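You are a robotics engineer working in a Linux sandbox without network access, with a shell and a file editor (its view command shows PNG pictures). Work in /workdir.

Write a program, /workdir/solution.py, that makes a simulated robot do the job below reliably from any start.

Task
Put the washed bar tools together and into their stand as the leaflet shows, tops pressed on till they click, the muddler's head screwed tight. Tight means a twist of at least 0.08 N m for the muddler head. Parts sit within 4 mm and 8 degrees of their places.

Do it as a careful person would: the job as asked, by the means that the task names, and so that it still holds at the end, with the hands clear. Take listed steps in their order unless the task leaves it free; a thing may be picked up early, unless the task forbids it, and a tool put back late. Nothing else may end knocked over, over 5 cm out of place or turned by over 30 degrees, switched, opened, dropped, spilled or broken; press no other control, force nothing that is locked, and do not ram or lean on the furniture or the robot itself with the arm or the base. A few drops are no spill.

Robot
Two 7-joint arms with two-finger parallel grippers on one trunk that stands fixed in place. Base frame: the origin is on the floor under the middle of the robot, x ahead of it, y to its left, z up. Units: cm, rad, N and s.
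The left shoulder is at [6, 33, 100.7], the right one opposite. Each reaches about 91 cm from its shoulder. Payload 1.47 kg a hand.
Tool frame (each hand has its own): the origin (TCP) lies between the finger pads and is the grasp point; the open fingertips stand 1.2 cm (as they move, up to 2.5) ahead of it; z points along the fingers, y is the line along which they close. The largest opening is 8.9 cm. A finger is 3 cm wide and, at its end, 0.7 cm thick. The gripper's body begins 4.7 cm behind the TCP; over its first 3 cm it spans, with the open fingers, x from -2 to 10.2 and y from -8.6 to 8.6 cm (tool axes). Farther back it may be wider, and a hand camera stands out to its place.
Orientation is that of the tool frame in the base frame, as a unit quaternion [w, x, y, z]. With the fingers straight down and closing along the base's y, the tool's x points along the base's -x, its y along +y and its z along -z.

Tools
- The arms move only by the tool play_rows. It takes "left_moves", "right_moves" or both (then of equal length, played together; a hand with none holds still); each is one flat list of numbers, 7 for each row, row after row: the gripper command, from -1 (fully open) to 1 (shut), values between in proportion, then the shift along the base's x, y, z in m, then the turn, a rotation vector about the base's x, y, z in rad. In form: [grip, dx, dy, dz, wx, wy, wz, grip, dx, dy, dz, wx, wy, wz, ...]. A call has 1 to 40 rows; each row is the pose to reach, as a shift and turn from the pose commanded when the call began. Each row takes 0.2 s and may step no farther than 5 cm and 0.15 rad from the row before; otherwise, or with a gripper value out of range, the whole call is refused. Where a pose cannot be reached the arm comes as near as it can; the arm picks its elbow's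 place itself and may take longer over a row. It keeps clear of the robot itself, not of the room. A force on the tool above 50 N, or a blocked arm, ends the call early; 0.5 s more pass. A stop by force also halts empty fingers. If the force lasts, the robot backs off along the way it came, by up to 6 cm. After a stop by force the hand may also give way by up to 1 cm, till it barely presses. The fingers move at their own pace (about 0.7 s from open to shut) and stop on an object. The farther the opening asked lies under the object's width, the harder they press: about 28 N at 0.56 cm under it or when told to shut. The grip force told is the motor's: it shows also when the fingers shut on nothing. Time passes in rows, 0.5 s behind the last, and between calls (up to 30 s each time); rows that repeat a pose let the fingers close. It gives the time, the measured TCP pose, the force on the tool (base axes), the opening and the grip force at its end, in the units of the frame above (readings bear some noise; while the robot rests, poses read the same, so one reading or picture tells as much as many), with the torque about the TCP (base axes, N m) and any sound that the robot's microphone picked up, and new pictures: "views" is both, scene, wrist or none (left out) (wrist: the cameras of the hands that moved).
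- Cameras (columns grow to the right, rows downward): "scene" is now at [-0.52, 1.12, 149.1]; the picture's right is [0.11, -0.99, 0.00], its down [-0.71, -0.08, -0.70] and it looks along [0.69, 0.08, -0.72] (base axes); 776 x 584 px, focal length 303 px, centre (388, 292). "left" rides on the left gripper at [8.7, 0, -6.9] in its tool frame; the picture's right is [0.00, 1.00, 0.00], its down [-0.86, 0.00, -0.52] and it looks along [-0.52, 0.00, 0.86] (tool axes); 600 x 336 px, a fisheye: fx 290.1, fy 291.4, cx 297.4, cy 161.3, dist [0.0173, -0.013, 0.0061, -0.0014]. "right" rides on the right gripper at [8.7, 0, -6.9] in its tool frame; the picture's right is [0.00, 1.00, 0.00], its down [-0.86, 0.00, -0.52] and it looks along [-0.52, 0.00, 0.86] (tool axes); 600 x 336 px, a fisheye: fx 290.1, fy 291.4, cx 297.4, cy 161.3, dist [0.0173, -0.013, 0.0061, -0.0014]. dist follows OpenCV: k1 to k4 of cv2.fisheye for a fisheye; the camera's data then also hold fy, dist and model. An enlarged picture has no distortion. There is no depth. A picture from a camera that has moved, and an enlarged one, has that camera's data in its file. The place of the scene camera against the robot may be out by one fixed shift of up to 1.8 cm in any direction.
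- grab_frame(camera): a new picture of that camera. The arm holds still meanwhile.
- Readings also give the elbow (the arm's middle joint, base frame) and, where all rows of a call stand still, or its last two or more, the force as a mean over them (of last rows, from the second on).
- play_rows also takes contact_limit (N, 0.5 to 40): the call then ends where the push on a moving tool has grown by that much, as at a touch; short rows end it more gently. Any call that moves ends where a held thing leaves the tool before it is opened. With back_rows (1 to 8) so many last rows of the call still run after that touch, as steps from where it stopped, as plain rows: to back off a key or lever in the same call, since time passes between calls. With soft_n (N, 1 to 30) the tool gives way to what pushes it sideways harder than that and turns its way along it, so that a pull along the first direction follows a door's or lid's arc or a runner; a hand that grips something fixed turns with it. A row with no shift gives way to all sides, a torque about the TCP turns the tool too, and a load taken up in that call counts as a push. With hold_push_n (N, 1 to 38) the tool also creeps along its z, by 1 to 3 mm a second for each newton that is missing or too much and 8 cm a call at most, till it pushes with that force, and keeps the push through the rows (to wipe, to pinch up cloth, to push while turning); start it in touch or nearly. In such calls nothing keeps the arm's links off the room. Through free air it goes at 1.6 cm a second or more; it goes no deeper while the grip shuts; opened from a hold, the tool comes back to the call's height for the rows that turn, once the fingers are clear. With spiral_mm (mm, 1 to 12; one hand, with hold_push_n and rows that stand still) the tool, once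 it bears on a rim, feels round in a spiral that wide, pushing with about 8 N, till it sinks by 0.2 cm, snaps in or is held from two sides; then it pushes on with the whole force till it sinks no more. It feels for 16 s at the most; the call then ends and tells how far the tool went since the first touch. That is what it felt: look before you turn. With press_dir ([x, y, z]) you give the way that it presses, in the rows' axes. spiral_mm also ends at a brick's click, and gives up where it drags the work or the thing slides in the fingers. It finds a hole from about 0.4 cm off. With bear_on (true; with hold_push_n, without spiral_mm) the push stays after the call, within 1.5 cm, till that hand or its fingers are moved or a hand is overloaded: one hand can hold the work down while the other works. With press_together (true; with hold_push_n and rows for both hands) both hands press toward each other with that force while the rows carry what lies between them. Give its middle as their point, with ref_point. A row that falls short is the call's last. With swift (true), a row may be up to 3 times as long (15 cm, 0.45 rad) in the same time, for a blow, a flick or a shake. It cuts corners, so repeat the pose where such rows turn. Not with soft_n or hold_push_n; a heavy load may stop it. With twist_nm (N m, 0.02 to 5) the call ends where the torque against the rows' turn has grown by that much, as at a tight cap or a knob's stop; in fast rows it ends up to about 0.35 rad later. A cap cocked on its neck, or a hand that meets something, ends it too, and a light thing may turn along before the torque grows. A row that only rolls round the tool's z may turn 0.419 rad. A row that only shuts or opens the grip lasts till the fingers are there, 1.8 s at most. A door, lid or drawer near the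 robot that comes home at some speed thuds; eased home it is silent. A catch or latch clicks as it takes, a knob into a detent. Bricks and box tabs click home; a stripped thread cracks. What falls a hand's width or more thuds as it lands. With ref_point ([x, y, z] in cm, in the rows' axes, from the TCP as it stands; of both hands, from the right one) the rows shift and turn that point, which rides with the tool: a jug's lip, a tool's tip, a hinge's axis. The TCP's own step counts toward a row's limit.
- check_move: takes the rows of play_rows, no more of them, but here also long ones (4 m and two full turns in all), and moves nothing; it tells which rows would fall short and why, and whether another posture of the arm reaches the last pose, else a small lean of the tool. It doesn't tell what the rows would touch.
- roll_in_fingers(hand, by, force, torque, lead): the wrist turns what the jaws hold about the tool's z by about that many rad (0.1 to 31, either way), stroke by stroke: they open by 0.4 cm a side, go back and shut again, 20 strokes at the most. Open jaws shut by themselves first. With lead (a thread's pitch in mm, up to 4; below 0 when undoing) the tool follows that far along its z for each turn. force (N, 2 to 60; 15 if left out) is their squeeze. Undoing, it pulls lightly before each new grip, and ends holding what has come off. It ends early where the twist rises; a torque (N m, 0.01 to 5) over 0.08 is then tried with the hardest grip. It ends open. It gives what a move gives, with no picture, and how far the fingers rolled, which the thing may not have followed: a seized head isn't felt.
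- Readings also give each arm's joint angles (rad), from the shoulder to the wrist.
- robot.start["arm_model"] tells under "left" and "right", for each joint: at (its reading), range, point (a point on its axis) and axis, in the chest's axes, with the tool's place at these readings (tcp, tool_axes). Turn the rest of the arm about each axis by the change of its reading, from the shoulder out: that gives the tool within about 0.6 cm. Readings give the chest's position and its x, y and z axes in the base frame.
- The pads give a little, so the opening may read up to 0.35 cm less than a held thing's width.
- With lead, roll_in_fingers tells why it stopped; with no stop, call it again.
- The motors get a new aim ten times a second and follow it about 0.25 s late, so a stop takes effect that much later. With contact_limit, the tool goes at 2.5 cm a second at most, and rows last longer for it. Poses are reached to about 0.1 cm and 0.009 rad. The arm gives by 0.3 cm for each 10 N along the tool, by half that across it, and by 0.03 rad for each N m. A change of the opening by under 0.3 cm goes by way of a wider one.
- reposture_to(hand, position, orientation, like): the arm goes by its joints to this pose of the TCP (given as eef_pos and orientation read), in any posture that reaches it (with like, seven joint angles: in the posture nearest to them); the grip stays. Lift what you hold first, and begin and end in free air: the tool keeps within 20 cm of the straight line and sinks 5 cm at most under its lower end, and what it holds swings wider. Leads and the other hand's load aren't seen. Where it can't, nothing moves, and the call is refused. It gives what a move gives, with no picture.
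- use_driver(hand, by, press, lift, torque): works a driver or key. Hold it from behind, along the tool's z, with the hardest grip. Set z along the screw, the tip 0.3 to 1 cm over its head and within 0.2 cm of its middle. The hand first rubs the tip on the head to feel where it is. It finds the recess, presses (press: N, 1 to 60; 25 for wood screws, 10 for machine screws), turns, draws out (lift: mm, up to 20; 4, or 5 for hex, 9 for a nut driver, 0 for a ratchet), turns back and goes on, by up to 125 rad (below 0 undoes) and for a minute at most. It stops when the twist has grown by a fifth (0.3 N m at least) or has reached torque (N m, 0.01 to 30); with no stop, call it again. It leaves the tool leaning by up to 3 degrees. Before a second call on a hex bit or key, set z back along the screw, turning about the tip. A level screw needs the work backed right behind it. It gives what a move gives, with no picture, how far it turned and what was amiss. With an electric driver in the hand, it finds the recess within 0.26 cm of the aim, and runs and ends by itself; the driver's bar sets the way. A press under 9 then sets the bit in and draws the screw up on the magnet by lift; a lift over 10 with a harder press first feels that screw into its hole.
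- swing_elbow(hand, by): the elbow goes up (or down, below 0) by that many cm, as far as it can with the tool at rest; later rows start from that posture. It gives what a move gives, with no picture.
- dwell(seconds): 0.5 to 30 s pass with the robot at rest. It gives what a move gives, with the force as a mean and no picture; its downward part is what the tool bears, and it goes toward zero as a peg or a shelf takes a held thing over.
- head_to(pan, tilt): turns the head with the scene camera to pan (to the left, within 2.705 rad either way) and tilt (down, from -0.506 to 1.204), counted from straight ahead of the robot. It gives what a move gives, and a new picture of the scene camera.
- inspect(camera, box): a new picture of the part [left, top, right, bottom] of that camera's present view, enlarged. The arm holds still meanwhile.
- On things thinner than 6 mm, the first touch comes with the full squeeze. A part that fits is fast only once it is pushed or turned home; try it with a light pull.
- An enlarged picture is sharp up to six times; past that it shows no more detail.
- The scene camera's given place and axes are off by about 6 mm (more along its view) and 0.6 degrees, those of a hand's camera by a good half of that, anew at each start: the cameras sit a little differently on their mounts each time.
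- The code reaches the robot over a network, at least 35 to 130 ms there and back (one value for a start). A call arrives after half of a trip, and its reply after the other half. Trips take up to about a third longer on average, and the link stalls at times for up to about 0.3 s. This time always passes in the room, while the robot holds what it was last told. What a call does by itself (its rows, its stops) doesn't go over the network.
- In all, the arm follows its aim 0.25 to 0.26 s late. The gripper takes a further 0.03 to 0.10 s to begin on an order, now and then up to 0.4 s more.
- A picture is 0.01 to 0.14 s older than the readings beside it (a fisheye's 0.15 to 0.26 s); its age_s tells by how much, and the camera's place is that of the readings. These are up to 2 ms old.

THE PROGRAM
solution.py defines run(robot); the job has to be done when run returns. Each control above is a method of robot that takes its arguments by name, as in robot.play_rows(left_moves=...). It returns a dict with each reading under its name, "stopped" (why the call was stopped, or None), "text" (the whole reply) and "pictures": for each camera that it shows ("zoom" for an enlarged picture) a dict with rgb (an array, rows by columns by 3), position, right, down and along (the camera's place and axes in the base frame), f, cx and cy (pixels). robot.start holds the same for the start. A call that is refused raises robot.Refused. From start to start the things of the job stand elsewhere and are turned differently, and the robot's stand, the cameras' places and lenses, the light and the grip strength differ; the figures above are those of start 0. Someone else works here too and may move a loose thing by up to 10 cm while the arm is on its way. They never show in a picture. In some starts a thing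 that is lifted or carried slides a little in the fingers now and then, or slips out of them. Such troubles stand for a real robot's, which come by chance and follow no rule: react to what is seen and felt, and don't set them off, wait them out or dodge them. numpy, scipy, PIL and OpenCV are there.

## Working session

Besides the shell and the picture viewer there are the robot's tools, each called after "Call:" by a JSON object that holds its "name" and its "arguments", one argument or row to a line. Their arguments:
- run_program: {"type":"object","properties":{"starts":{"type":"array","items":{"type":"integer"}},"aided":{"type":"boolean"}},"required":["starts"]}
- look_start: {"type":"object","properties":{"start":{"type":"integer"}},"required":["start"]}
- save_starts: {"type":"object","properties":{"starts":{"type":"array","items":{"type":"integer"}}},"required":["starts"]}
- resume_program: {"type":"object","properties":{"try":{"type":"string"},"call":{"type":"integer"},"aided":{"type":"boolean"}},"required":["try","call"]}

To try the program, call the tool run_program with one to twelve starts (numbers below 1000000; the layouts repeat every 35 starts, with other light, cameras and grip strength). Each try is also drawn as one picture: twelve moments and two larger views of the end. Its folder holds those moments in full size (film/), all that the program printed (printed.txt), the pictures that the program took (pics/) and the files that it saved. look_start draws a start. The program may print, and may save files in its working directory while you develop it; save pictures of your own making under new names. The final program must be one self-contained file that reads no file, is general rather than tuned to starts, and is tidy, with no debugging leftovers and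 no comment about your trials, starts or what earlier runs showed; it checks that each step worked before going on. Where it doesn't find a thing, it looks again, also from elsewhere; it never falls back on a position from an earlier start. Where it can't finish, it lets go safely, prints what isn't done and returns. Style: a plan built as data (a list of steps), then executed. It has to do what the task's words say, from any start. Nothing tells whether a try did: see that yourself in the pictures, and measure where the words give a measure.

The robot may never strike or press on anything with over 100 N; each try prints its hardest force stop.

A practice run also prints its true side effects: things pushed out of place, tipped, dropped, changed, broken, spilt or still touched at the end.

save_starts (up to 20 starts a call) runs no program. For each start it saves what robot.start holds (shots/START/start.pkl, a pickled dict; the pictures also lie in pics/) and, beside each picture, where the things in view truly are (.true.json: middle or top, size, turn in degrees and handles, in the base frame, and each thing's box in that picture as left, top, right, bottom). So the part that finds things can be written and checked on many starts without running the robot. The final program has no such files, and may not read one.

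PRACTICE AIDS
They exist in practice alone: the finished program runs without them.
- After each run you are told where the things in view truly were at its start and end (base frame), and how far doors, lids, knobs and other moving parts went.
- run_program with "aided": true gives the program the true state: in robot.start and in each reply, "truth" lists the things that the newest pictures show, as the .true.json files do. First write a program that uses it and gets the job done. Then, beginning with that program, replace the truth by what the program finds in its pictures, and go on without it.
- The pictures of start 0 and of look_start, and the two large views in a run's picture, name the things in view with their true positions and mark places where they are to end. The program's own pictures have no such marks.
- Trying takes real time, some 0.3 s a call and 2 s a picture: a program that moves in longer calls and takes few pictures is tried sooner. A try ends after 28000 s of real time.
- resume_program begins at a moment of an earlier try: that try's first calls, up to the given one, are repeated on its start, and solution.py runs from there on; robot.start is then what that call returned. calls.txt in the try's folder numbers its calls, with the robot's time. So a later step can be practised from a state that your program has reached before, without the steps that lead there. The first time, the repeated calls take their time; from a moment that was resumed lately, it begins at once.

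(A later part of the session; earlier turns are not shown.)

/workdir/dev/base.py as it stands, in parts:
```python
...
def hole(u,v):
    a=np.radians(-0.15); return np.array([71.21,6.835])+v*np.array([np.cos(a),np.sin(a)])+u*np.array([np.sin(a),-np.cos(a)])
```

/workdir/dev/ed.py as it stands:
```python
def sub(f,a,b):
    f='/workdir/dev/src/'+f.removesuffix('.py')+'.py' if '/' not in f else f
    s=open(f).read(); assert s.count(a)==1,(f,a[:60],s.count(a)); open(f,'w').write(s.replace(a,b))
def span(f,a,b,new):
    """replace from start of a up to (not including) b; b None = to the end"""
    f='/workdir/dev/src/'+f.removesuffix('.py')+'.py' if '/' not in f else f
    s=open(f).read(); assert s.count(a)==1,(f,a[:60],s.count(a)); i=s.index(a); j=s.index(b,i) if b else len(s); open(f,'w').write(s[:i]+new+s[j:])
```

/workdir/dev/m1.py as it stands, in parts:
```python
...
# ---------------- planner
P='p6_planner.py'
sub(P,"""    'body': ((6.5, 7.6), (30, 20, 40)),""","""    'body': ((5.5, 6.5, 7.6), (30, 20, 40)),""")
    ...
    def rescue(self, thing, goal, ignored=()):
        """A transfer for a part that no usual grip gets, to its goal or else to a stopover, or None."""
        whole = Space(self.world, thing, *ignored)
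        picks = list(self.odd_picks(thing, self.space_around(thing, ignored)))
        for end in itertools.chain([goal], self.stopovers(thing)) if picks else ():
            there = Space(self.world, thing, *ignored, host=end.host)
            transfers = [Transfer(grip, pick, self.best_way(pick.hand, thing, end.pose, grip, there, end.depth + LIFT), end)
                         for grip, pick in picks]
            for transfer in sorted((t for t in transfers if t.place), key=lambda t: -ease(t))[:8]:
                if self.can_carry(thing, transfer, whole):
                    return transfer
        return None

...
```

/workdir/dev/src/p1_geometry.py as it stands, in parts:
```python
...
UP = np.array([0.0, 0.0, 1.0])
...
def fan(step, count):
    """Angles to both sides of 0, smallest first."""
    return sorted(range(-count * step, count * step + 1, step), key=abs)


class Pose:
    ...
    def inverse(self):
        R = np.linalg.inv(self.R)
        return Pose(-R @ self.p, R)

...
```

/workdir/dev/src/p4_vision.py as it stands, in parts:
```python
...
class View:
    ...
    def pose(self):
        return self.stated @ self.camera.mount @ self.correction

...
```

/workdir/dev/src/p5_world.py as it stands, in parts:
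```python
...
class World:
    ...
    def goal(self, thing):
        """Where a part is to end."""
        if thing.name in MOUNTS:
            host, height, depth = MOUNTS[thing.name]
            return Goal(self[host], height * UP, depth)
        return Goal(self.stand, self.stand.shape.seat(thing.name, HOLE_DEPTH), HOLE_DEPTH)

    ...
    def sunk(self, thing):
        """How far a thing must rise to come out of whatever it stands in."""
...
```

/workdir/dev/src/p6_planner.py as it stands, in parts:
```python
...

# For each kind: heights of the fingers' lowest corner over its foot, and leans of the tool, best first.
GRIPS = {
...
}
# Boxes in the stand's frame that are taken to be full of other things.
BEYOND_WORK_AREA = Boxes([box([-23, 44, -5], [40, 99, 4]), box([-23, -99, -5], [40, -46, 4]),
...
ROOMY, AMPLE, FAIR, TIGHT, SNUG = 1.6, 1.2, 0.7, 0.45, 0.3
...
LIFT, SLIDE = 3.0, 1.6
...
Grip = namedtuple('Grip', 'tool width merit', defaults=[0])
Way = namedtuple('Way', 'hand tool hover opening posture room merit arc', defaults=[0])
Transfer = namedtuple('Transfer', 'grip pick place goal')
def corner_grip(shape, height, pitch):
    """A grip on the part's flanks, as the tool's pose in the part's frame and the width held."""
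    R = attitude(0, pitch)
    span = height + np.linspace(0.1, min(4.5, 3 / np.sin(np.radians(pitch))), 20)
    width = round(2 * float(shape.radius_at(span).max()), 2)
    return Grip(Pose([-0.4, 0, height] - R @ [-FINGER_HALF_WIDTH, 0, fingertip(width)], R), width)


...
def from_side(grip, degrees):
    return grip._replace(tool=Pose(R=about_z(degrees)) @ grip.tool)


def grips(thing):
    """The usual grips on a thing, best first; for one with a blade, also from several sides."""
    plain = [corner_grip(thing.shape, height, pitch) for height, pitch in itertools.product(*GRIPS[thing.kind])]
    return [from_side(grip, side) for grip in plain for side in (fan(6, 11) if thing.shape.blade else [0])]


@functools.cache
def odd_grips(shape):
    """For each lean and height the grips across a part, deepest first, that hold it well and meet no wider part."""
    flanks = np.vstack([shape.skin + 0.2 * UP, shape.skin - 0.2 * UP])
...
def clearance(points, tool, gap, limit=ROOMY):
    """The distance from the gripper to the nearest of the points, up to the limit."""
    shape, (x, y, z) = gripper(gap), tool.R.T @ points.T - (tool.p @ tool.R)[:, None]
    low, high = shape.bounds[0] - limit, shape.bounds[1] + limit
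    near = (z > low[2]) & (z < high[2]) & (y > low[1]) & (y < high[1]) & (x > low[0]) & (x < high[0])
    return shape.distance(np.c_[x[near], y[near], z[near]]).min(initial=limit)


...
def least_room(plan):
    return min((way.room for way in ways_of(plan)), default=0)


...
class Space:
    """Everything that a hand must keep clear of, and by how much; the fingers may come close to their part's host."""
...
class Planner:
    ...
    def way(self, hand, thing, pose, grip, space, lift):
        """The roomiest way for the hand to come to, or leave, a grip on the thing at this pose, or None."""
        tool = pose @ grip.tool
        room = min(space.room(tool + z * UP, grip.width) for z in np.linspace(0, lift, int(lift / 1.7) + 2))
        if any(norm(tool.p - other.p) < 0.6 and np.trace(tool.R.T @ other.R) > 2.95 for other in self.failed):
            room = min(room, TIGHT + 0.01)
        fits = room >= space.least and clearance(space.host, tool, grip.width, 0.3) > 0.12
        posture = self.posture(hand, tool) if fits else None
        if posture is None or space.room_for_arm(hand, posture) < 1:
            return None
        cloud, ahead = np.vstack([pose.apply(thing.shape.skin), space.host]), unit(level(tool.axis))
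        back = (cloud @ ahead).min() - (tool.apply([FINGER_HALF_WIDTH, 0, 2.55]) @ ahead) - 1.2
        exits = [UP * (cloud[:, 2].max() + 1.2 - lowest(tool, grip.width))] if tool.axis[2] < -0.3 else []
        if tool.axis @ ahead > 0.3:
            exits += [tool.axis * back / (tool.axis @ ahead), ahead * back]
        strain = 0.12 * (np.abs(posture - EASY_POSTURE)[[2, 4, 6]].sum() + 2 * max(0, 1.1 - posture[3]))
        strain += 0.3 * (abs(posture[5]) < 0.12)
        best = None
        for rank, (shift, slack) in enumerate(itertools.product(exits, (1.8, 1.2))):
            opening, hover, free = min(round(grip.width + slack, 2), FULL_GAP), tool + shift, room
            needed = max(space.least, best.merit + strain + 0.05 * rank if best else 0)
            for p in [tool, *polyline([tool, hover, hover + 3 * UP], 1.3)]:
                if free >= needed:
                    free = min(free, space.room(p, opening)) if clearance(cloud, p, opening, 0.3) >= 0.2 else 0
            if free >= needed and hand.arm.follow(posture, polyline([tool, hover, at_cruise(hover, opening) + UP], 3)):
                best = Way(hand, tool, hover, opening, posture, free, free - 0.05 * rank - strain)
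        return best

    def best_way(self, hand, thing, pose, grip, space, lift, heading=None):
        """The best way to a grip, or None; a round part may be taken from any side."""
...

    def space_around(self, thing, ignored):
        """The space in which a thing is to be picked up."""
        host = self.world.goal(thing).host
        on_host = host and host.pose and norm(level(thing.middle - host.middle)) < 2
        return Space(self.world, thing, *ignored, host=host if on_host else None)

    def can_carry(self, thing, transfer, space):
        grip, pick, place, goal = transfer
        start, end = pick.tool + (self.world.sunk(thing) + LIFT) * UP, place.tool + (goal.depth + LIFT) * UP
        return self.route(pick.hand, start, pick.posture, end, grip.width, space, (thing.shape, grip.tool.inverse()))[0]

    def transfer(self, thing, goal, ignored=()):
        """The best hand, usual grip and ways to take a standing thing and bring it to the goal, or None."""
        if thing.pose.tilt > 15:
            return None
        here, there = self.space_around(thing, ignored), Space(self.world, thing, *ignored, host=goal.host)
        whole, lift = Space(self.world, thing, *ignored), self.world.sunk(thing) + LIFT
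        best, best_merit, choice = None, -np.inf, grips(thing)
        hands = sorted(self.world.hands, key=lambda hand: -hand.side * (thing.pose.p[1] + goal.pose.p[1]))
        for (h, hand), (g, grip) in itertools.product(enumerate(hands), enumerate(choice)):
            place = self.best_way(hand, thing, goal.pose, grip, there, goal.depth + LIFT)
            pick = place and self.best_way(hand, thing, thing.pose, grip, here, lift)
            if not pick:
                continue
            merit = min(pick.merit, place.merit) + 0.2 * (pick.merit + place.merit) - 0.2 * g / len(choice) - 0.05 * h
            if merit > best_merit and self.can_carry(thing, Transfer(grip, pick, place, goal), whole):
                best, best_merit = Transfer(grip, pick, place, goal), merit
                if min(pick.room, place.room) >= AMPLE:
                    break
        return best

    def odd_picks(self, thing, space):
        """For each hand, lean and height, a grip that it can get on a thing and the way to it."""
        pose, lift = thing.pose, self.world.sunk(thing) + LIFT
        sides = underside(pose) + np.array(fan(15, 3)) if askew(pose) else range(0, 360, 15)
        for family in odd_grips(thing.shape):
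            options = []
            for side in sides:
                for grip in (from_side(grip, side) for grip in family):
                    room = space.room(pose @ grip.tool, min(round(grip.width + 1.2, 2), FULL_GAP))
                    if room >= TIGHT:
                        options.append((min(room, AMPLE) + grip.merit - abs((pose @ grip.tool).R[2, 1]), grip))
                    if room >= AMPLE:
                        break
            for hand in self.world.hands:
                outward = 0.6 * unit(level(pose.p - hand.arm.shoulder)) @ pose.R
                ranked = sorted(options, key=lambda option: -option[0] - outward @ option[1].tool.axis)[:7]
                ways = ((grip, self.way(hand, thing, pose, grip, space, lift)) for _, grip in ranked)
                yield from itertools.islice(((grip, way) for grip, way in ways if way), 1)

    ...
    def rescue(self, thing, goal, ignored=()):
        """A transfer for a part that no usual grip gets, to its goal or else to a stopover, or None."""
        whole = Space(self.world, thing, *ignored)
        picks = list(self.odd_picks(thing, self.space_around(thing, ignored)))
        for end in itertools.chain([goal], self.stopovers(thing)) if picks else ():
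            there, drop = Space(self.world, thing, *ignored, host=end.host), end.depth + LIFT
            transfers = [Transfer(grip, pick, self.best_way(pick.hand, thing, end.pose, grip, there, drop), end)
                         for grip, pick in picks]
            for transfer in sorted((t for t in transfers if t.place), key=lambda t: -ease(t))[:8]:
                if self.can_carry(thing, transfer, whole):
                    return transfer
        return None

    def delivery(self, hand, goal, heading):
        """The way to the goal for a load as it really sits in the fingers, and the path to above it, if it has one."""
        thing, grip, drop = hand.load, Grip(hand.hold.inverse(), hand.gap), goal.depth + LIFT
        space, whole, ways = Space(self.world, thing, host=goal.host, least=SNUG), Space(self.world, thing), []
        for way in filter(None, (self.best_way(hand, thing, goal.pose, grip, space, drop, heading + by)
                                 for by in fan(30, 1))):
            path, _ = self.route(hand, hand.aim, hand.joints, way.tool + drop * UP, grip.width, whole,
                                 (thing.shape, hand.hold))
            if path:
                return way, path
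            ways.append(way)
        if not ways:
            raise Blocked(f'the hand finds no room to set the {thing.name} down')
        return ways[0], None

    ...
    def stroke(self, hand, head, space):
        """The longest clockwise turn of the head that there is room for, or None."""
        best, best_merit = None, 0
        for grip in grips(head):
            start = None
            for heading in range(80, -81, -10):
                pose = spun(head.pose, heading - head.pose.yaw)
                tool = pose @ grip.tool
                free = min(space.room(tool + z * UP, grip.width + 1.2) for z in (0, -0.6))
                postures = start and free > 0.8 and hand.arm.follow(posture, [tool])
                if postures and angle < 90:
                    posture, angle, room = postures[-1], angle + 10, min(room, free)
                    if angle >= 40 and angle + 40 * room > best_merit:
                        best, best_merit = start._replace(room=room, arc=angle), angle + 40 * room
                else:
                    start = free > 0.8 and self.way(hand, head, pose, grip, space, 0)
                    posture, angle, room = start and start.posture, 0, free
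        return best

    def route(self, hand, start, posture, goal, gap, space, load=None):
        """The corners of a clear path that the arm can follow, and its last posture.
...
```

```bash
cd /workdir/dev; cat src/p4_vision.py
```

```text
# --------------------------------------------------------------------------
# Pictures, and fitting shapes to them
# --------------------------------------------------------------------------

Match = namedtuple('Match', 'view points normals targets')
Fit = namedtuple('Fit', 'pose score')


def nudge(x):
    """The small motion of six numbers: a shift and a rotation vector."""
    return Pose(x[:3], turn(x[3:]))


def sample(image, uv):
    flat = uv.reshape(-1, 2).astype(np.float32)
    rows = -(-len(flat) // 1000) or 1
    grid = np.resize(flat, (rows, 1000, 2)) if len(flat) else np.zeros((1, 1000, 2), np.float32)
    values = cv2.remap(image, grid, None, cv2.INTER_LINEAR, borderMode=cv2.BORDER_REPLICATE)
    return values.reshape(rows * 1000, -1)[:len(flat)].reshape(*uv.shape[:-1], -1 if len(flat) else 3)


class Camera:
    """A camera, and the correction to its stated place."""

    def __init__(self, name, doubt):
        self.name = name
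        self.doubt = np.array([doubt] * 3 + [0.012] * 3)
        self.mount = Pose()


class View:
    """A picture, where it was taken from, and the robot's parts that may stand in it, as (pose, boxes, margin)."""

    def __init__(self, picture, camera, limbs):
        self.camera, self.limbs = camera, limbs
        u, _, vt = np.linalg.svd(np.column_stack([picture['right'], picture['down'], picture['along']]))
        self.stated = Pose(picture['position'], u @ vt)
        self.f = np.array([picture['f'], picture.get('fy', picture['f'])])
        self.centre = np.array([picture['cx'], picture['cy']]) - 0.5
        self.fisheye = picture['dist'] if picture.get('model') == 'fisheye' else None
        self.size = np.array(picture['rgb'].shape[1::-1])
        self.rgb = np.asarray(picture['rgb'])
        self.image = cv2.GaussianBlur(np.sqrt(self.rgb / self.rgb.mean() + 0.02).astype(np.float32), (0, 0), 0.8)
        self.correction, self.novel = Pose(), np.ones(self.rgb.shape[:2], np.uint8)
        self._grain, self._tint = {}, {}

    @property
    def pose(self):
        return self.stated @ self.camera.mount @ self.correction

    def project(self, points, pose=None):
        q = (pose or self.pose).local(points)
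        if self.fisheye is None:
            return self.centre + self.f * q[..., :2] / np.maximum(q[..., 2:], 1e-3)
        r = norm(q[..., :2]) + 1e-9
        a = np.arctan2(r, q[..., 2])
        bent = a * np.polyval([*self.fisheye[::-1], 1], a * a)
        return self.centre + self.f * q[..., :2] * (bent / r)[..., None]

    def rays(self, uv):
        """The ways that pixels of an enlarged picture look."""
        return unit(np.c_[(uv - self.centre) / self.f, np.ones(len(uv))] @ self.pose.R.T)

    def inside(self, uv, border=2):
        return ((uv > border) & (uv < self.size - 1 - border)).all(-1)

    def pixel_size(self, point):
        return norm(point - self.pose.p) / self.f[0]

    def clear(self, points, others):
        """Which points lie in the picture with no limb or other thing in front of them."""
        eye = self.pose.p
        shown = self.inside(self.project(points))
        for pose, boxes, margin in self.limbs:
            if shown.any():
                shown[shown] = ~boxes.hides(pose.local(points[shown]), pose.local(eye), margin)
        if not shown.any():
            return shown
        middle = points[shown].mean(0)
        way, spread = unit(middle - eye), norm(points[shown] - middle).max()
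        for other in others:
            if shown.any() and norm(np.cross(other.middle - eye, way)) < other.shape.bound + spread:
                shown[shown] = ~other.shape.hides(other.pose.local(points[shown]), other.pose.local(eye), 0.05)
        return shown

    def grain(self, blur):
        """The way edges run at each pixel, as a vector of twice their angle; short where they are faint."""
        if blur not in self._grain:
            gx, gy = (cv2.Sobel(self.image, cv2.CV_32F, *d, scale=1 / 8) for d in ((1, 0), (0, 1)))
            xx, yy, xy = (cv2.GaussianBlur(a.sum(2), (0, 0), blur) for a in (gx * gx, gy * gy, gx * gy))
            self._grain[blur] = np.dstack([xx - yy, 2 * xy]) / (xx + yy + 0.02 ** 2)[..., None]
        return self._grain[blur]

    def open_ground(self, low, high, z=COUNTER):
        """Where an enlarged picture looks past the robot onto a level rectangle."""
        uv = np.mgrid[3:self.size[1]:6, 3:self.size[0]:6][::-1].transpose(1, 2, 0)
        rays, eye = self.rays(uv.reshape(-1, 2)), self.pose.p
        points = eye + rays * (z - eye[2]) / np.minimum(rays[:, 2:], -0.1)
        shown = self.clear(points, ()) & ((points[:, :2] > low) & (points[:, :2] < high)).all(1)
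        return cv2.erode(cv2.resize(shown.reshape(uv.shape[:2]).astype(np.uint8), self.size), np.ones((25, 25)))

    def changes(self, earlier):
        """Where the picture differs from an earlier one of the same view."""
        low, high = (spread(earlier.image, np.ones((3, 3))) for spread in (cv2.erode, cv2.dilate))
        changed = np.uint8(norm(cv2.GaussianBlur(self.image - np.clip(self.image, low, high), (0, 0), 1)) > 0.04)
        _, labels, stats, _ = cv2.connectedComponentsWithStats(changed)
        return cv2.dilate(changed & (stats[labels, cv2.CC_STAT_AREA] > 25), np.ones((7, 7)))

    def mark_unexplained(self, things, solid=False):
        """Take the things' edges, or all that the turned ones cover, out of what is novel."""
        for thing in things:
            uv = self.outline(thing.shape, thing.pose, [other for other in things if other is not thing], 2)[1]
            for u, v in uv:
                cv2.circle(self.novel, (round(u), round(v)), round(0.12 / self.pixel_size(thing.middle)) + 1, 0, -1)
            if solid and len(uv) and isinstance(thing.shape, Turned):
                cv2.fillConvexPoly(self.novel, cv2.convexHull(uv.round().astype(np.int32)), 0)

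    def novelty(self, shape, pose, others):
        """For each point of a shape's outline that shows here, whether nothing else explains an edge at it."""
        return sample(self.novel, self.outline(shape, pose, others)[1])[:, 0]

    def tint(self, colour):
        """Where the picture has this colour."""
        if colour not in self._tint:
            logs = np.log(cv2.GaussianBlur(self.rgb.astype(np.float32), (0, 0), 0.8) + 4)
            red, green, blue = logs.transpose(2, 0, 1)
            values = (red - green, blue - green, logs.max(2) - np.log(np.median(self.rgb[::4, ::4]) + 4))
            within = [(value > low) & (value < high) for value, (low, high) in zip(values, COLOURS[colour])]
            self._tint[colour] = np.all(within, 0).astype(np.uint8)
        return self._tint[colour]

    def shows_mark(self, shape, middles, axes):
        """For many poses at once, whether the part's mark, if it has one, falls on its colour."""
        if not shape.mark:
            return np.ones(len(middles))
        uv = self.project(middles + (shape.mark.height - shape.length / 2) * axes)
        return sample(self.tint(shape.mark.colour), uv)[:, 0] * self.inside(uv)

    def colour_votes(self, shape, pose, others=(), shifts=np.zeros((1, 3))):
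        """For each shift of the pose, which of the shape's points in view have the colour they should."""
        votes = [np.zeros((len(shifts), 0))]
        for colour, local in shape.patches(pose.local(self.pose.p)):
            points = pose.apply(local)
            points = points[self.clear(points, others)]
            if len(points):
                votes.append(sample(self.tint(colour), self.project(points + shifts[:, None]))[..., 0])
        return np.hstack(votes)

    def outline(self, shape, pose, others=(), spacing=3.0):
        """Points on a shape's edges that show here (shape's frame), their pixels and normals."""
        step = max(spacing * self.pixel_size(pose.p), 0.05)
        local, tangents = shape.edges(pose.local(self.pose.p), step)
        points = pose.apply(local)
        uv = self.project(points)
        along = self.project(points + step * tangents @ pose.R.T) - uv
        keep = self.clear(points, others) & (norm(along) > 0.2 * spacing)
        return local[keep], uv[keep], unit(along[keep])[:, ::-1] * [1, -1]

    def support(self, shape, pose, others=(), blur=0.6):
        """How well each point of a shape's outline is borne out, from -1 to 1."""
        _, uv, normals = self.outline(shape, pose, others)
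        return (sample(self.grain(blur), uv)[:, :2] * doubled(normals)).sum(1)

    def match(self, shape, pose, reach, others=()):
        """Pair the points of a shape's outline with edges in the picture within reach (cm)."""
        local, uv, normals = self.outline(shape, pose, others)
        widths = np.maximum(reach / self.pixel_size(pose.apply(local)), 1.5)[:, None]
        widest = np.ceil(widths.max(initial=1))
        offsets = np.arange(-widest - 1, widest + 1.1, 0.5)
        across = uv[:, None] + offsets[:, None] * normals[:, None]
        sideways = (normals[:, ::-1] * [1, -1])[:, None]
        colours = sum(sample(self.image, across + s * sideways) for s in (-1.2, 0, 1.2)) / 3
        slope = norm(np.gradient(colours, 0.5, axis=1))
        before, here, after = slope[:, :-2], slope[:, 1:-1], slope[:, 2:]
        merit = here / (here + 0.04) * np.exp(-0.7 * (offsets[1:-1] / widths) ** 2)
        merit *= (here >= before) & (here >= after) & (here > 0.012) & (np.abs(offsets[1:-1]) < np.ceil(widths) + 1)
        at = (np.arange(len(uv)), merit.argmax(1))
        fine = (before[at] - after[at]) / (before[at] + after[at] - 2 * here[at] - 1e-9) / 4
        targets = (uv * normals).sum(1) + offsets[1:-1][at[1]] + fine
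        found = merit[at] > 0
        return Match(self, local[found], normals[found], targets[found])


def doubled(normals):
    x, y = normals[..., 0], normals[..., 1]
    return np.stack([x * x - y * y, 2 * x * y], -1)


def misfit(match, pose, camera_pose=None):
    uv = match.view.project(pose.apply(match.points), camera_pose)
    return (uv * match.normals).sum(1) - match.targets


def settle(residuals, x, doubt):
    """Robust least squares (pixels); doubt is each unknown's prior spread about 0, and 0 fixes it."""
    x, free = x.copy(), np.flatnonzero(doubt)
    r = residuals(x)
    if len(r) < 8:
        return x
    J = np.column_stack([(residuals(x + 1e-4 * np.eye(len(x))[i]) - r) / 1e-4 for i in free])
    step, stiffness = np.zeros(len(free)), (3.0 / doubt[free]) ** 2
    for _ in range(6):
        e = r + J @ step
        weights = 1 / (1 + (e / max(1.5 * np.median(np.abs(e)), 0.4)) ** 2) ** 1.5
        step = -np.linalg.solve((J.T * weights) @ J + np.diag(stiffness), (J.T * weights) @ r + stiffness * x[free])
    x[free] += step
    return x


def colour_factor(votes):
    return np.minimum(1, 0.2 + 1.2 * (votes.sum(1) + 2) / (votes.shape[1] + 3))


def likeness(shape, pose, views, others=()):
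    """How well the views bear out a shape's edges, up to 1; few points in view count for little.

    Colours count only on the counter, as shiny parts take on the colour of the wood or fingers round them.
    """
    values = [view.support(shape, pose, others) for view in views]
    weights = np.array([len(v) / (len(v) + 30) for v in values])
    edges = sum(w * v.mean() for w, v in zip(weights, values) if len(v)) / max(weights.sum(), 0.5)
    if pose.apply(shape.skin)[:, 2].min() > COUNTER + 0.3:
        return edges
    return edges * colour_factor(np.hstack([view.colour_votes(shape, pose, others) for view in views]))[0]


def evidence(shape, pose, views, others):
    """How much speaks for a shape's edges in all, less what speaks against them."""
    return sum((view.support(shape, pose, others) - 0.3).sum() for view in views)


def fit(shape, pose, views, doubt, reaches=(0.4, 0.25, 0.12, 0.06), others=(), frame=None):
    """Move a shape till its edges lie on those in the views.

    doubt gives the freedom along and about (rad) the axes of frame, by default the base's at the shape's foot.
    """
    frame = frame or Pose(pose.p)
    rest, x, doubt = frame.inverse() @ pose, np.zeros(6), np.array(doubt, float)
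    for reach in reaches:
        matches = [view.match(shape, frame @ nudge(x) @ rest, reach, others) for view in views]
        x = settle(lambda v: np.concatenate([misfit(m, frame @ nudge(v) @ rest) for m in matches]), x, doubt)
    pose = frame @ nudge(x) @ rest
    return Fit(pose, likeness(shape, pose, views, others))


def best_of(fits):
    return max(fits, key=lambda found: found.score, default=Fit(None, -1))


def register(view, block, others):
    """Turn a view by a hair so that the block shows where it is known to be."""
    x, doubt = np.zeros(6), np.array([0, 0, 0, 0.004, 0.004, 0])
    for reach in (0.2, 0.1):
        match, uncorrected = view.match(block.shape, block.pose, reach, others), view.stated @ view.camera.mount
        x = settle(lambda v: misfit(match, block.pose, uncorrected @ nudge(v)), x, doubt)
        view.correction = nudge(x)


def scan(view, shape, pose, shifts, others=(), blur=1.5, spacing=5.0):
    """The support for a shape at pose plus each of the shifts, which should be small against its distance."""
    local, _, normals = view.outline(shape, pose, others, spacing)
    if len(local) < 10:
        return np.zeros(len(shifts))
    uv = view.project(pose.apply(local) + shifts[:, None])
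    votes = (sample(view.grain(blur), uv) * doubled(normals)).sum(2) * view.inside(uv)
    return votes.sum(1) / (len(local) + 8) * colour_factor(view.colour_votes(shape, pose, others, shifts))


def square(half, step):
    """Level shifts that fill a square."""
    a = np.arange(-half + step / 2, half, step)
    return np.array([(x, y, 0) for x in a for y in a])


def distinct(poses, count):
    """The first few of the poses that differ from each other."""
    kept = []
    for pose in poses:
        if len(kept) < count and all(norm(pose.p - other.p) > 0.6 or pose.axis @ other.axis < 0.9 for other in kept):
            kept.append(pose)
    return kept


def proposals(shape, poses, half, views, others, count):
    """The most likely places of a shape, each within half of one of the poses."""
    found = []
    for view in views:
        for pose in poses:
            middle = pose.apply(shape.centre)
            if view.inside(view.project(middle), -20):
                size = view.pixel_size(middle)
                step = max(0.3, 2 * size)
                shifts = square(half, step)
                scores = scan(view, shape, pose, shifts, others, blur=round(min(step / size / 2, 3)), spacing=6)
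                found.append((scores.max(), pose + shifts[scores.argmax()]))
    return distinct([pose for _, pose in sorted(found, key=lambda f: -f[0])], count)


def leanings(shape, pose, view, others):
    """Ways for a slender part to lean in its hole: to all sides, and as its upper end shows in the view."""
    pivot, end = pose.apply(HOLE_DEPTH / 2 * UP), Stretch(shape, 0.9 * shape.length, 0.1 * shape.length)
    upright, shifts = Pose(pivot - HOLE_DEPTH / 2 * UP, about_z(pose.yaw)), square(0.075 * shape.length, 0.05)
    poses = [upright.turned(turn(0.06 * way), pivot) for way in circle(0.7, 1)]
    for start in (spun(upright, spin) for spin in fan(8, 3 if shape.blade else 0)):
        shift = shifts[scan(view, end, start, shifts, others, blur=2, spacing=3).argmax()]
        poses.append(start.turned(turn(np.cross(UP, shift) / (end.height - HOLE_DEPTH / 2)), pivot))
    return poses


def calibrate(block, views):
    """Find together where a block stands and how the cameras sit on their mounts."""
    cameras, start = list({view.camera.name: view.camera for view in views}.values()), block.pose
    doubt = np.concatenate([[4, 4, 0, 0, 0, 0.1], *(camera.doubt for camera in cameras)])

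    def put(x):
        block.pose = start @ nudge(x[:6])
        for camera, part in zip(cameras, x[6:].reshape(-1, 6)):
            camera.mount = nudge(part)

    def residuals(x):
        put(x)
        return np.concatenate([misfit(match, block.pose) for match in matches])

    x = np.zeros(len(doubt))
    for reach in (9, 2, 0.6, 0.25, 0.12, 0.06, 0.06):
        matches = []
        for view in views:
            pose = block.pose
            if reach > 0.3:
                shifts = square(reach, max(0.1, reach / 45))
                pose = pose + shifts[scan(view, block.shape, pose, shifts, spacing=8).argmax()]
            matches.append(view.match(block.shape, pose, min(reach, 0.25)))
        x = settle(residuals, x, doubt)
        put(x)


# --------------------------------------------------------------------------
# Finding a part that lies at any tilt
# --------------------------------------------------------------------------

def pose_along(shape, middle, axis):
    """The pose of a part with this middle and axis, its x as far up as it goes."""
    across = unit(np.cross(axis, UP + [1e-4, 0, 0]))
    return Pose(middle - shape.length / 2 * axis, np.column_stack([np.cross(across, axis), across, axis]))


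def end_for_end(shape, pose):
    return pose @ Pose(shape.length * UP, about_y(180))


def laid_flat(shape, pose):
    """The poses near this one in which a part would lie on a level surface."""
    hull = cv2.convexHull(np.float32([*zip(shape.r, shape.z - shape.length / 2)]))[:, 0]
    tilts = [bearing(b - a) for a, b in zip(hull, np.roll(hull, -1, 0))
             if b[1] - a[1] > 0.8 and a @ unit(b - a) < 0.6 and b @ unit(b - a) > -0.6]
    return [pose.turned(turn(np.radians(tilt - pose.tilt) * unit(np.cross(UP, pose.axis))), pose.apply(shape.centre))
            for tilt in tilts if abs(tilt - pose.tilt) < 18]


@functools.cache
def sketches(shape, count=40, step=0.02):
    """A part's outline as seen at every ten degrees from its axis: points, and the piece that each stands for."""
    points, pieces = [], []
    for angle in range(5, 180, 10):
        outline, tangents = shape.edges(shape.centre + about_y(angle) @ (50 * UP), step)
        picks = np.linspace(0, len(outline) - 1, count).astype(int)
        points.append(outline[picks] - shape.centre)
        pieces.append(tangents[picks] * step * len(outline) / count)
    return np.array(points), np.array(pieces)


def sketch_support(view, shape, middles, axes, blur):
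    """For many poses at once, how much of a part's outline (cm) the novel edges of a view bear out."""
    to_eye = unit(view.pose.p - middles)
    across = unit(np.cross(axes, to_eye))
    frames = np.stack([np.cross(across, axes), across, axes], 1)
    angles = np.degrees(np.arccos(0.9999 * (to_eye * axes).sum(1))).astype(int) // 10
    points, pieces = (table[angles] @ frames for table in sketches(shape))
    uv = view.project(middles[:, None] + points)
    along = view.project(middles[:, None] + points + pieces) - uv
    grain = view.grain(int(np.clip(blur / view.pixel_size(middles.mean(0)), 1, 6))) * view.novel[..., None]
    votes = -(sample(grain, uv) * doubled(unit(along))).sum(2) * view.inside(uv)
    votes *= 0.3 + 0.7 * view.shows_mark(shape, middles, axes)[:, None]
    return ((votes - 0.15) * norm(along)).sum(1) * view.pixel_size(middles)


def scatter(chances, rng, count):
    """Pixels of a picture, drawn by their chances."""
    chances = chances.astype(float) + 1e-12
    pixels = rng.choice(chances.size, count, p=chances.ravel() / chances.sum())
    return np.c_[np.divmod(pixels, chances.shape[1])[::-1]]


def by_flank(view, shape, rng, count):
    """Ways for a part to have a flank on a novel edge: the ray to it, its offset from the middle, and the axis."""
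    grain = view.grain(2)
    uv = scatter(view.novel * norm(grain) ** 2, rng, count)
    rays, angles = view.rays(uv), np.arctan2(*grain[uv[:, 1], uv[:, 0]].T[::-1]) / 2
    normals = unit(np.cross(rays, view.rays(uv + np.c_[-np.sin(angles), np.cos(angles)])))
    flat = unit(np.cross(normals, UP))
    slopes = np.where(rng.random(count) < 0.6, rng.choice(6, count) % 4 * np.pi / 2, rng.uniform(0, 2 * np.pi, count))
    axes = np.cos(slopes)[:, None] * flat + np.sin(slopes)[:, None] * np.cross(normals, flat)
    heights, sides = rng.uniform(0, shape.length, (count, 1)), rng.choice([-1, 1], (count, 1))
    return rays, (heights - shape.length / 2) * axes + sides * shape.radius_at(heights) * normals, axes


def by_mark(view, shape, rng, count):
    """The same for a part that has its mark on a novel patch of that colour."""
    rays = view.rays(scatter(view.novel * view.tint(shape.mark.colour), rng, count))
    axes = unit(rng.normal(size=(count, 3)) * np.where(rng.random((count, 1)) < 0.4, [1, 1, 0.05], 1))
    return rays, (shape.mark.height - shape.length / 2) * axes, axes


def tumbled_poses(shape, views, lead, count, base=COUNTER):
    """The most likely poses of a part that rests at or just over a height, grown from the lead view's novel edges."""
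    def support(middles, axes, blur):
        afloat = np.maximum(0, np.abs(middles[:, 2] - shape.sag(axes) - base - 2) - 2.1)
        return sum(sketch_support(view, shape, middles, axes, blur) - 5 * afloat for view in views)

    def sow(rays, offsets, axes):
        z = base + rng.choice([0, 0, 0.7, 3.9], len(axes)) + shape.sag(axes) + offsets[:, 2]
        return lead.pose.p + rays * (z[:, None] - lead.pose.p[2]) / rays[:, 2:] - offsets, axes

    if lead.novel.sum() < 30:
        return []
    rng = np.random.default_rng(0)
    batches = [sow(*seeds(lead, shape, rng, 3000)) for seeds in [by_flank] * 10 + [by_mark] * 10 * bool(shape.mark)]
    best = np.concatenate([support(*batch, 0.3) for batch in batches]).argsort()[-150:]
    middles, axes = (np.vstack(part)[best] for part in zip(*batches))
    for spread in np.geomspace(0.5, 0.08, 10):
        noise = spread * rng.normal(size=(len(middles), 20, 8)) * (np.arange(20) > 1)[:, None]
        slides = noise[..., 6:7] * axes[:, None] + noise[..., 7:] * unit(middles - lead.pose.p)[:, None]
        tried_middles = middles[:, None] + 0.4 * noise[..., :3] + 2 * slides
        tried_axes = unit(axes[:, None] + noise[..., 3:6] / shape.bound)
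        tried_axes[:, 1] *= -1
        scores = support(tried_middles.reshape(-1, 3), tried_axes.reshape(-1, 3), 0.1 + spread / 2).reshape(-1, 20)
        at = np.arange(len(middles)), scores.argmax(1)
        middles, axes = tried_middles[at], tried_axes[at]
    return distinct([pose_along(shape, middles[i], axes[i]) for i in np.argsort(-scores[at])], count)
```

```bash
cd /workdir/dev; cat ed.py; cp -r src /tmp/src_before_deep; cat > _e.py <<'EOF'
from ed import *
# --- grips in tiers
span('p6_planner',"# For each kind: heights","# Boxes in the stand's",'''# For each kind: heights of the fingers' lowest corner over its foot, firmest first, and leans of the tool.
GRIPS = {
    'body': ((5.5, 6.5, 7.6), (30, 20, 40)), 'top': ((3.85,), (25, 15, 35)), 'cap': ((0.5,), (25, 15, 35)),
    'bottle': ((3.6, 7.7), (30, 20, 40, 48, 56)), 'pourer': ((1.55,), (20, 28, 12, 36)),
    'handle': ((7.8, 9, 10.4), (30, 20, 40)), 'head': ((0.5, 0.7), (22, 30, 14, 38)),
    'reamer': ((5.3, 7.3), (30, 20, 40)), 'large thimble': ((2.1, 4, 4.8), (30, 20, 40)),
    'small thimble': ((2.1, 3.6), (30, 20, 40)), 'pick': ((5.2, 6.7), (33, 25, 40, 17)),
    'stirrer': ((9.4, 8), (33, 25, 40)), 'julep': ((3.8,), (46, 54, 60)),
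}
# Light parts that may be let go when they are this far from the bottom of their holes.
LIGHT, EARLY = ('large thimble', 'small thimble', 'pick'), (0, 0.5, 1.0, 1.5, 1.8)
''')
sub('p6_planner',"'hand tool hover opening posture room merit arc'","'hand tool lift hover opening posture room merit arc'")
span('p6_planner',"def grips(thing):","@functools.cache\ndef odd_grips",'''def grips(thing):
    """For each height the usual grips on a thing, best first; for one with a blade, also from several sides."""
    shape, (heights, pitches) = thing.shape, GRIPS[thing.kind]
    return [[from_side(grip, side) for grip in (corner_grip(shape, height, pitch) for pitch in pitches)
             if shape.blade or clearance(shape.skin, grip.tool, round(grip.width + 1.2, 2)) > SNUG
             for side in (fan(6, 11) if shape.blade else [0])] for height in heights]


''')
sub('p6_planner',"""        best = None
        for rank, (shift, slack)""","""        best, apart = None, 0.2
        if hand.load is thing:
            apart = min(apart, clearance(cloud, tool, round(grip.width + 1.8, 2), 0.3) - 0.15)
        for rank, (shift, slack)""")
sub('p6_planner',"if clearance(cloud, p, opening, 0.3) >= 0.2 else 0","if clearance(cloud, p, opening, 0.3) >= apart else 0")
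sub('p6_planner',"best = Way(hand, tool, hover,","best = Way(hand, tool, lift, hover,")
sub('p6_planner',"    def space_around(self",'''    def way_down(self, hand, thing, goal, grip, space, heading=None):
        """The best way to set a part down, or None; a light one may be left to slide the last bit into its hole."""
        best = None
        for early in EARLY if thing.kind in LIGHT and goal.base else (0,):
            way = self.best_way(hand, thing, goal.pose + early * UP, grip, space, goal.depth + LIFT - early, heading)
            if way and (not best or way.room > best.room + 0.05):
                best = way
            if best and best.room >= FAIR:
                break
        return best

    def space_around(self''')
span('p6_planner',"    def can_carry(","    def odd_picks",'''    def can_carry(self, thing, transfer, space):
        grip, pick, place, _ = transfer
        start, end = (way.tool + way.lift * UP for way in (pick, place))
        return self.route(pick.hand, start, pick.posture, end, grip.width, space, (thing.shape, grip.tool.inverse()))[0]

    def transfer(self, thing, goal, ignored=()):
        """The best hand, usual grip and ways to take a standing thing and bring it to the goal, or None."""
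        if thing.pose.tilt > 15:
            return None
        here, there = self.space_around(thing, ignored), Space(self.world, thing, *ignored, host=goal.host)
        whole, lift = Space(self.world, thing, *ignored), self.world.sunk(thing) + LIFT
        best, best_merit = None, -np.inf
        hands = sorted(self.world.hands, key=lambda hand: -hand.side * (thing.pose.p[1] + goal.pose.p[1]))
        for tier in grips(thing):
            for (h, hand), (g, grip) in itertools.product(enumerate(hands), enumerate(tier)):
                place = self.way_down(hand, thing, goal, grip, there)
                pick = place and self.best_way(hand, thing, thing.pose, grip, here, lift)
                if not pick:
                    continue
                option = Transfer(grip, pick, place, goal)
                merit = min(pick.merit, place.merit) + 0.2 * (pick.merit + place.merit) - 0.1 * g / len(tier) - 0.05 * h
                if merit > best_merit and self.can_carry(thing, option, whole):
                    best, best_merit = option, merit
                    if least_room(best) >= AMPLE:
                        break
            if least_room(best) >= FAIR:
                break
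        return best

''')
sub('p6_planner',"""            there, drop = Space(self.world, thing, *ignored, host=end.host), end.depth + LIFT
            transfers = [Transfer(grip, pick, self.best_way(pick.hand, thing, end.pose, grip, there, drop), end)
""","""            there = Space(self.world, thing, *ignored, host=end.host)
            transfers = [Transfer(grip, pick, self.way_down(pick.hand, thing, end, grip, there), end)
""")
sub('p6_planner',"""        thing, grip, drop = hand.load, Grip(hand.hold.inverse(), hand.gap), goal.depth + LIFT
""","""        thing, grip = hand.load, Grip(hand.hold.inverse(), hand.gap)
""")
sub('p6_planner',"""        for way in filter(None, (self.best_way(hand, thing, goal.pose, grip, space, drop, heading + by)
                                 for by in fan(30, 1))):
            path, _ = self.route(hand, hand.aim, hand.joints, way.tool + drop * UP, grip.width, whole,""",
"""        for way in filter(None, (self.way_down(hand, thing, goal, grip, space, heading + by) for by in fan(30, 1))):
            path, _ = self.route(hand, hand.aim, hand.joints, way.tool + way.lift * UP, grip.width, whole,""")
sub('p6_planner',"for grip in grips(head):","for grip in grips(head)[-1]:")
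EOF
python3 _e.py; cat rp.py | head -40; cat lib.py | head -20
```

```text
def sub(f,a,b):
    f='/workdir/dev/src/'+f.removesuffix('.py')+'.py' if '/' not in f else f
    s=open(f).read(); assert s.count(a)==1,(f,a[:60],s.count(a)); open(f,'w').write(s.replace(a,b))
def span(f,a,b,new):
    """replace from start of a up to (not including) b; b None = to the end"""
    f='/workdir/dev/src/'+f.removesuffix('.py')+'.py' if '/' not in f else f
    s=open(f).read(); assert s.count(a)==1,(f,a[:60],s.count(a)); i=s.index(a); j=s.index(b,i) if b else len(s); open(f,'w').write(s[:i]+new+s[j:])
from lib import *
import os
class Rec:
    """Replays a logged try: job.link.call returns the recorded replies."""
    class Refused(Exception): pass
    def __init__(s,run):
        s.dir=f'/workdir/runs/{run}'; d=pickle.load(open(s.dir+'/log.pkl','rb')); s.log=d['log']; s.end=d['end']; s.file=dict(zip([0]+s.pics(),sorted({int(f.split('_')[0]) for f in os.listdir(s.dir+'/pics')}))) if os.path.isdir(s.dir+'/pics') and len(os.listdir(s.dir+'/pics'))>50 else None; s.start=s.withpics(d['start'],0); s.n=0
        s.job=Job(s); s.w=s.job.world
        n=[i for i,e in enumerate(s.log) if e['name']=='head_to'][0]+1; s.at(n-1); s.job.eyes.turn_head(0,0)
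    def withpics(s,r,n):
        r=dict(r); r['pictures']={c:dict(p,rgb=cv2.imread(f'{s.dir}/pics/{s.file[n]:03d}_{c}.png')[...,::-1].copy() if s.file else np.full((584,776,3) if c=='scene' else (336,600,3),99,np.uint8)) for c,p in r['pictures'].items()}; return r
    def __getattr__(s,name):
        def f(**k):
            e=s.log[s.n]; s.n+=1; assert e['name']==name,(s.n,e['name'],name); return s.withpics(e['reply'],s.n)
        return f
    def at(s,n):
        """State just before call n+1."""
        s.n=n; j=s.job; sn=s.log[n]['snap'] if n<len(s.log) else s.end; P=lambda p:p and Pose(*p)
        for k,p in sn['things'].items(): j.world[k].pose=P(p)
        for k,p in sn['mounts'].items(): j.eyes.cameras[k].mount=P(p)
        for h in j.hands:
            l,ho,aim=sn['hands'][h.name]; h.load=l and j.world[l]; h.hold=P(ho); h.aim=P(aim)
        j.link.readings=next((e['reply'] for e in s.log[:n][::-1] if 'left_eef_pos' in e['reply']),s.start)
        return j
    def view(s,n):
        """The view of call n (state must be set by at())."""
        e=s.log[n-1]; r=s.withpics(e['reply'],n); old=s.job.link.readings
        s.job.link.readings=next((e['reply'] for e in s.log[:n][::-1] if 'left_eef_pos' in e['reply']),s.start)
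        v=s.job.eyes._view(e['args'].get('camera','scene'),list(r['pictures'].values())[0]); s.job.link.readings=old; v.truth=r.get('truth'); v.n=n; return v
    def pics(s): return [i+1 for i,e in enumerate(s.log) if e['reply']['pictures']]
def sup(v,t,others,n=300,pad=1.25,pose=None):
    pose=pose or t.pose; uv=v.project(pose.apply(t.shape.skin)); uv=np.clip(uv,-20,v.size+20); c=(uv.min(0)+uv.max(0))/2; h=(uv.max(0)-uv.min(0)).max()/2*pad+3; sc=n/2/h
    M=np.array([[sc,0,n/2-sc*c[0]],[0,sc,n/2-sc*c[1]]]); im=cv2.warpAffine(gam(np.clip(v.rgb,0,255),.7),M,(n,n),flags=cv2.INTER_CUBIC)
    o=[x for x in others if x is not t]; s=v.support(t.shape,pose,o)
    for u,a in zip(v.outline(t.shape,pose,o)[1]*sc+M[:,2],s): cv2.circle(im,(int(u[0]*16),int(u[1]*16)),12,(0,255,0) if a>.4 else (255,0,255),-1,cv2.LINE_AA,4)
    cv=v.colour_votes(t.shape,pose,o)
    cv2.putText(im,'%s #%s e%.2f n%d c%d/%d'%(t.name,getattr(v,'n',''),s.mean() if len(s) else 0,len(s),cv.sum(),cv.size),(2,12),0,.42,(255,255,0)); return im
import glob,pickle,sys,time
for f in sorted(glob.glob('/workdir/dev/src/p*.py')): exec(compile(open(f).read(),f,'exec'))
from cam import tile,save,gam,grid
np.set_printoptions(linewidth=200,suppress=True,precision=3)
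TN={'brass shaker body':'body','bitters bottle':'bottle','wooden muddler handle':'handle','large thimble measure':'large thimble','small thimble measure':'small thimble','brass stirrer':'stirrer','cocktail pick':'pick','julep strainer':'julep','lemon reamer':'reamer','brass strainer top':'top','brass shaker cap':'cap','muddler head':'head'}
def qpose(st,h):
    w,x,y,z=st[h+'_orientation']; return Pose(st[h+'_eef_pos'],Rotation.from_quat([x,y,z,w]).as_matrix())
def load(run):
    L=pickle.load(open(f'/workdir/runs/{run}/log.pkl','rb')); C={'scene':Camera('scene',1.5),'left':Camera('left',.4),'right':Camera('right',.4)}; V=[]
    for e in L:
        g=[(qpose(e['state'],h),gripper(e['state'][h+'_finger_gap']),.03) for h in('left','right')] if e['state'] else []
        v=View(e['pic'],C[e['cam']],g); v.tag=e['tag']; v.truth=e['truth']; v.state=e['state']; V.append(v)
    return V,C
def truths(s):
    from g4 import truth
    out=[]
    for t in truth(s):
        k=TN[t['name']]; out.append(Thing(k,Pose([*t['centre'][:2],t['foot_top_z'][0]],about_z(t['yaw']+90 if k in('stirrer','julep') else 0))))
    return out
def draw(v,things,others=(),sc=1,col=(0,255,0),g=.7):
```

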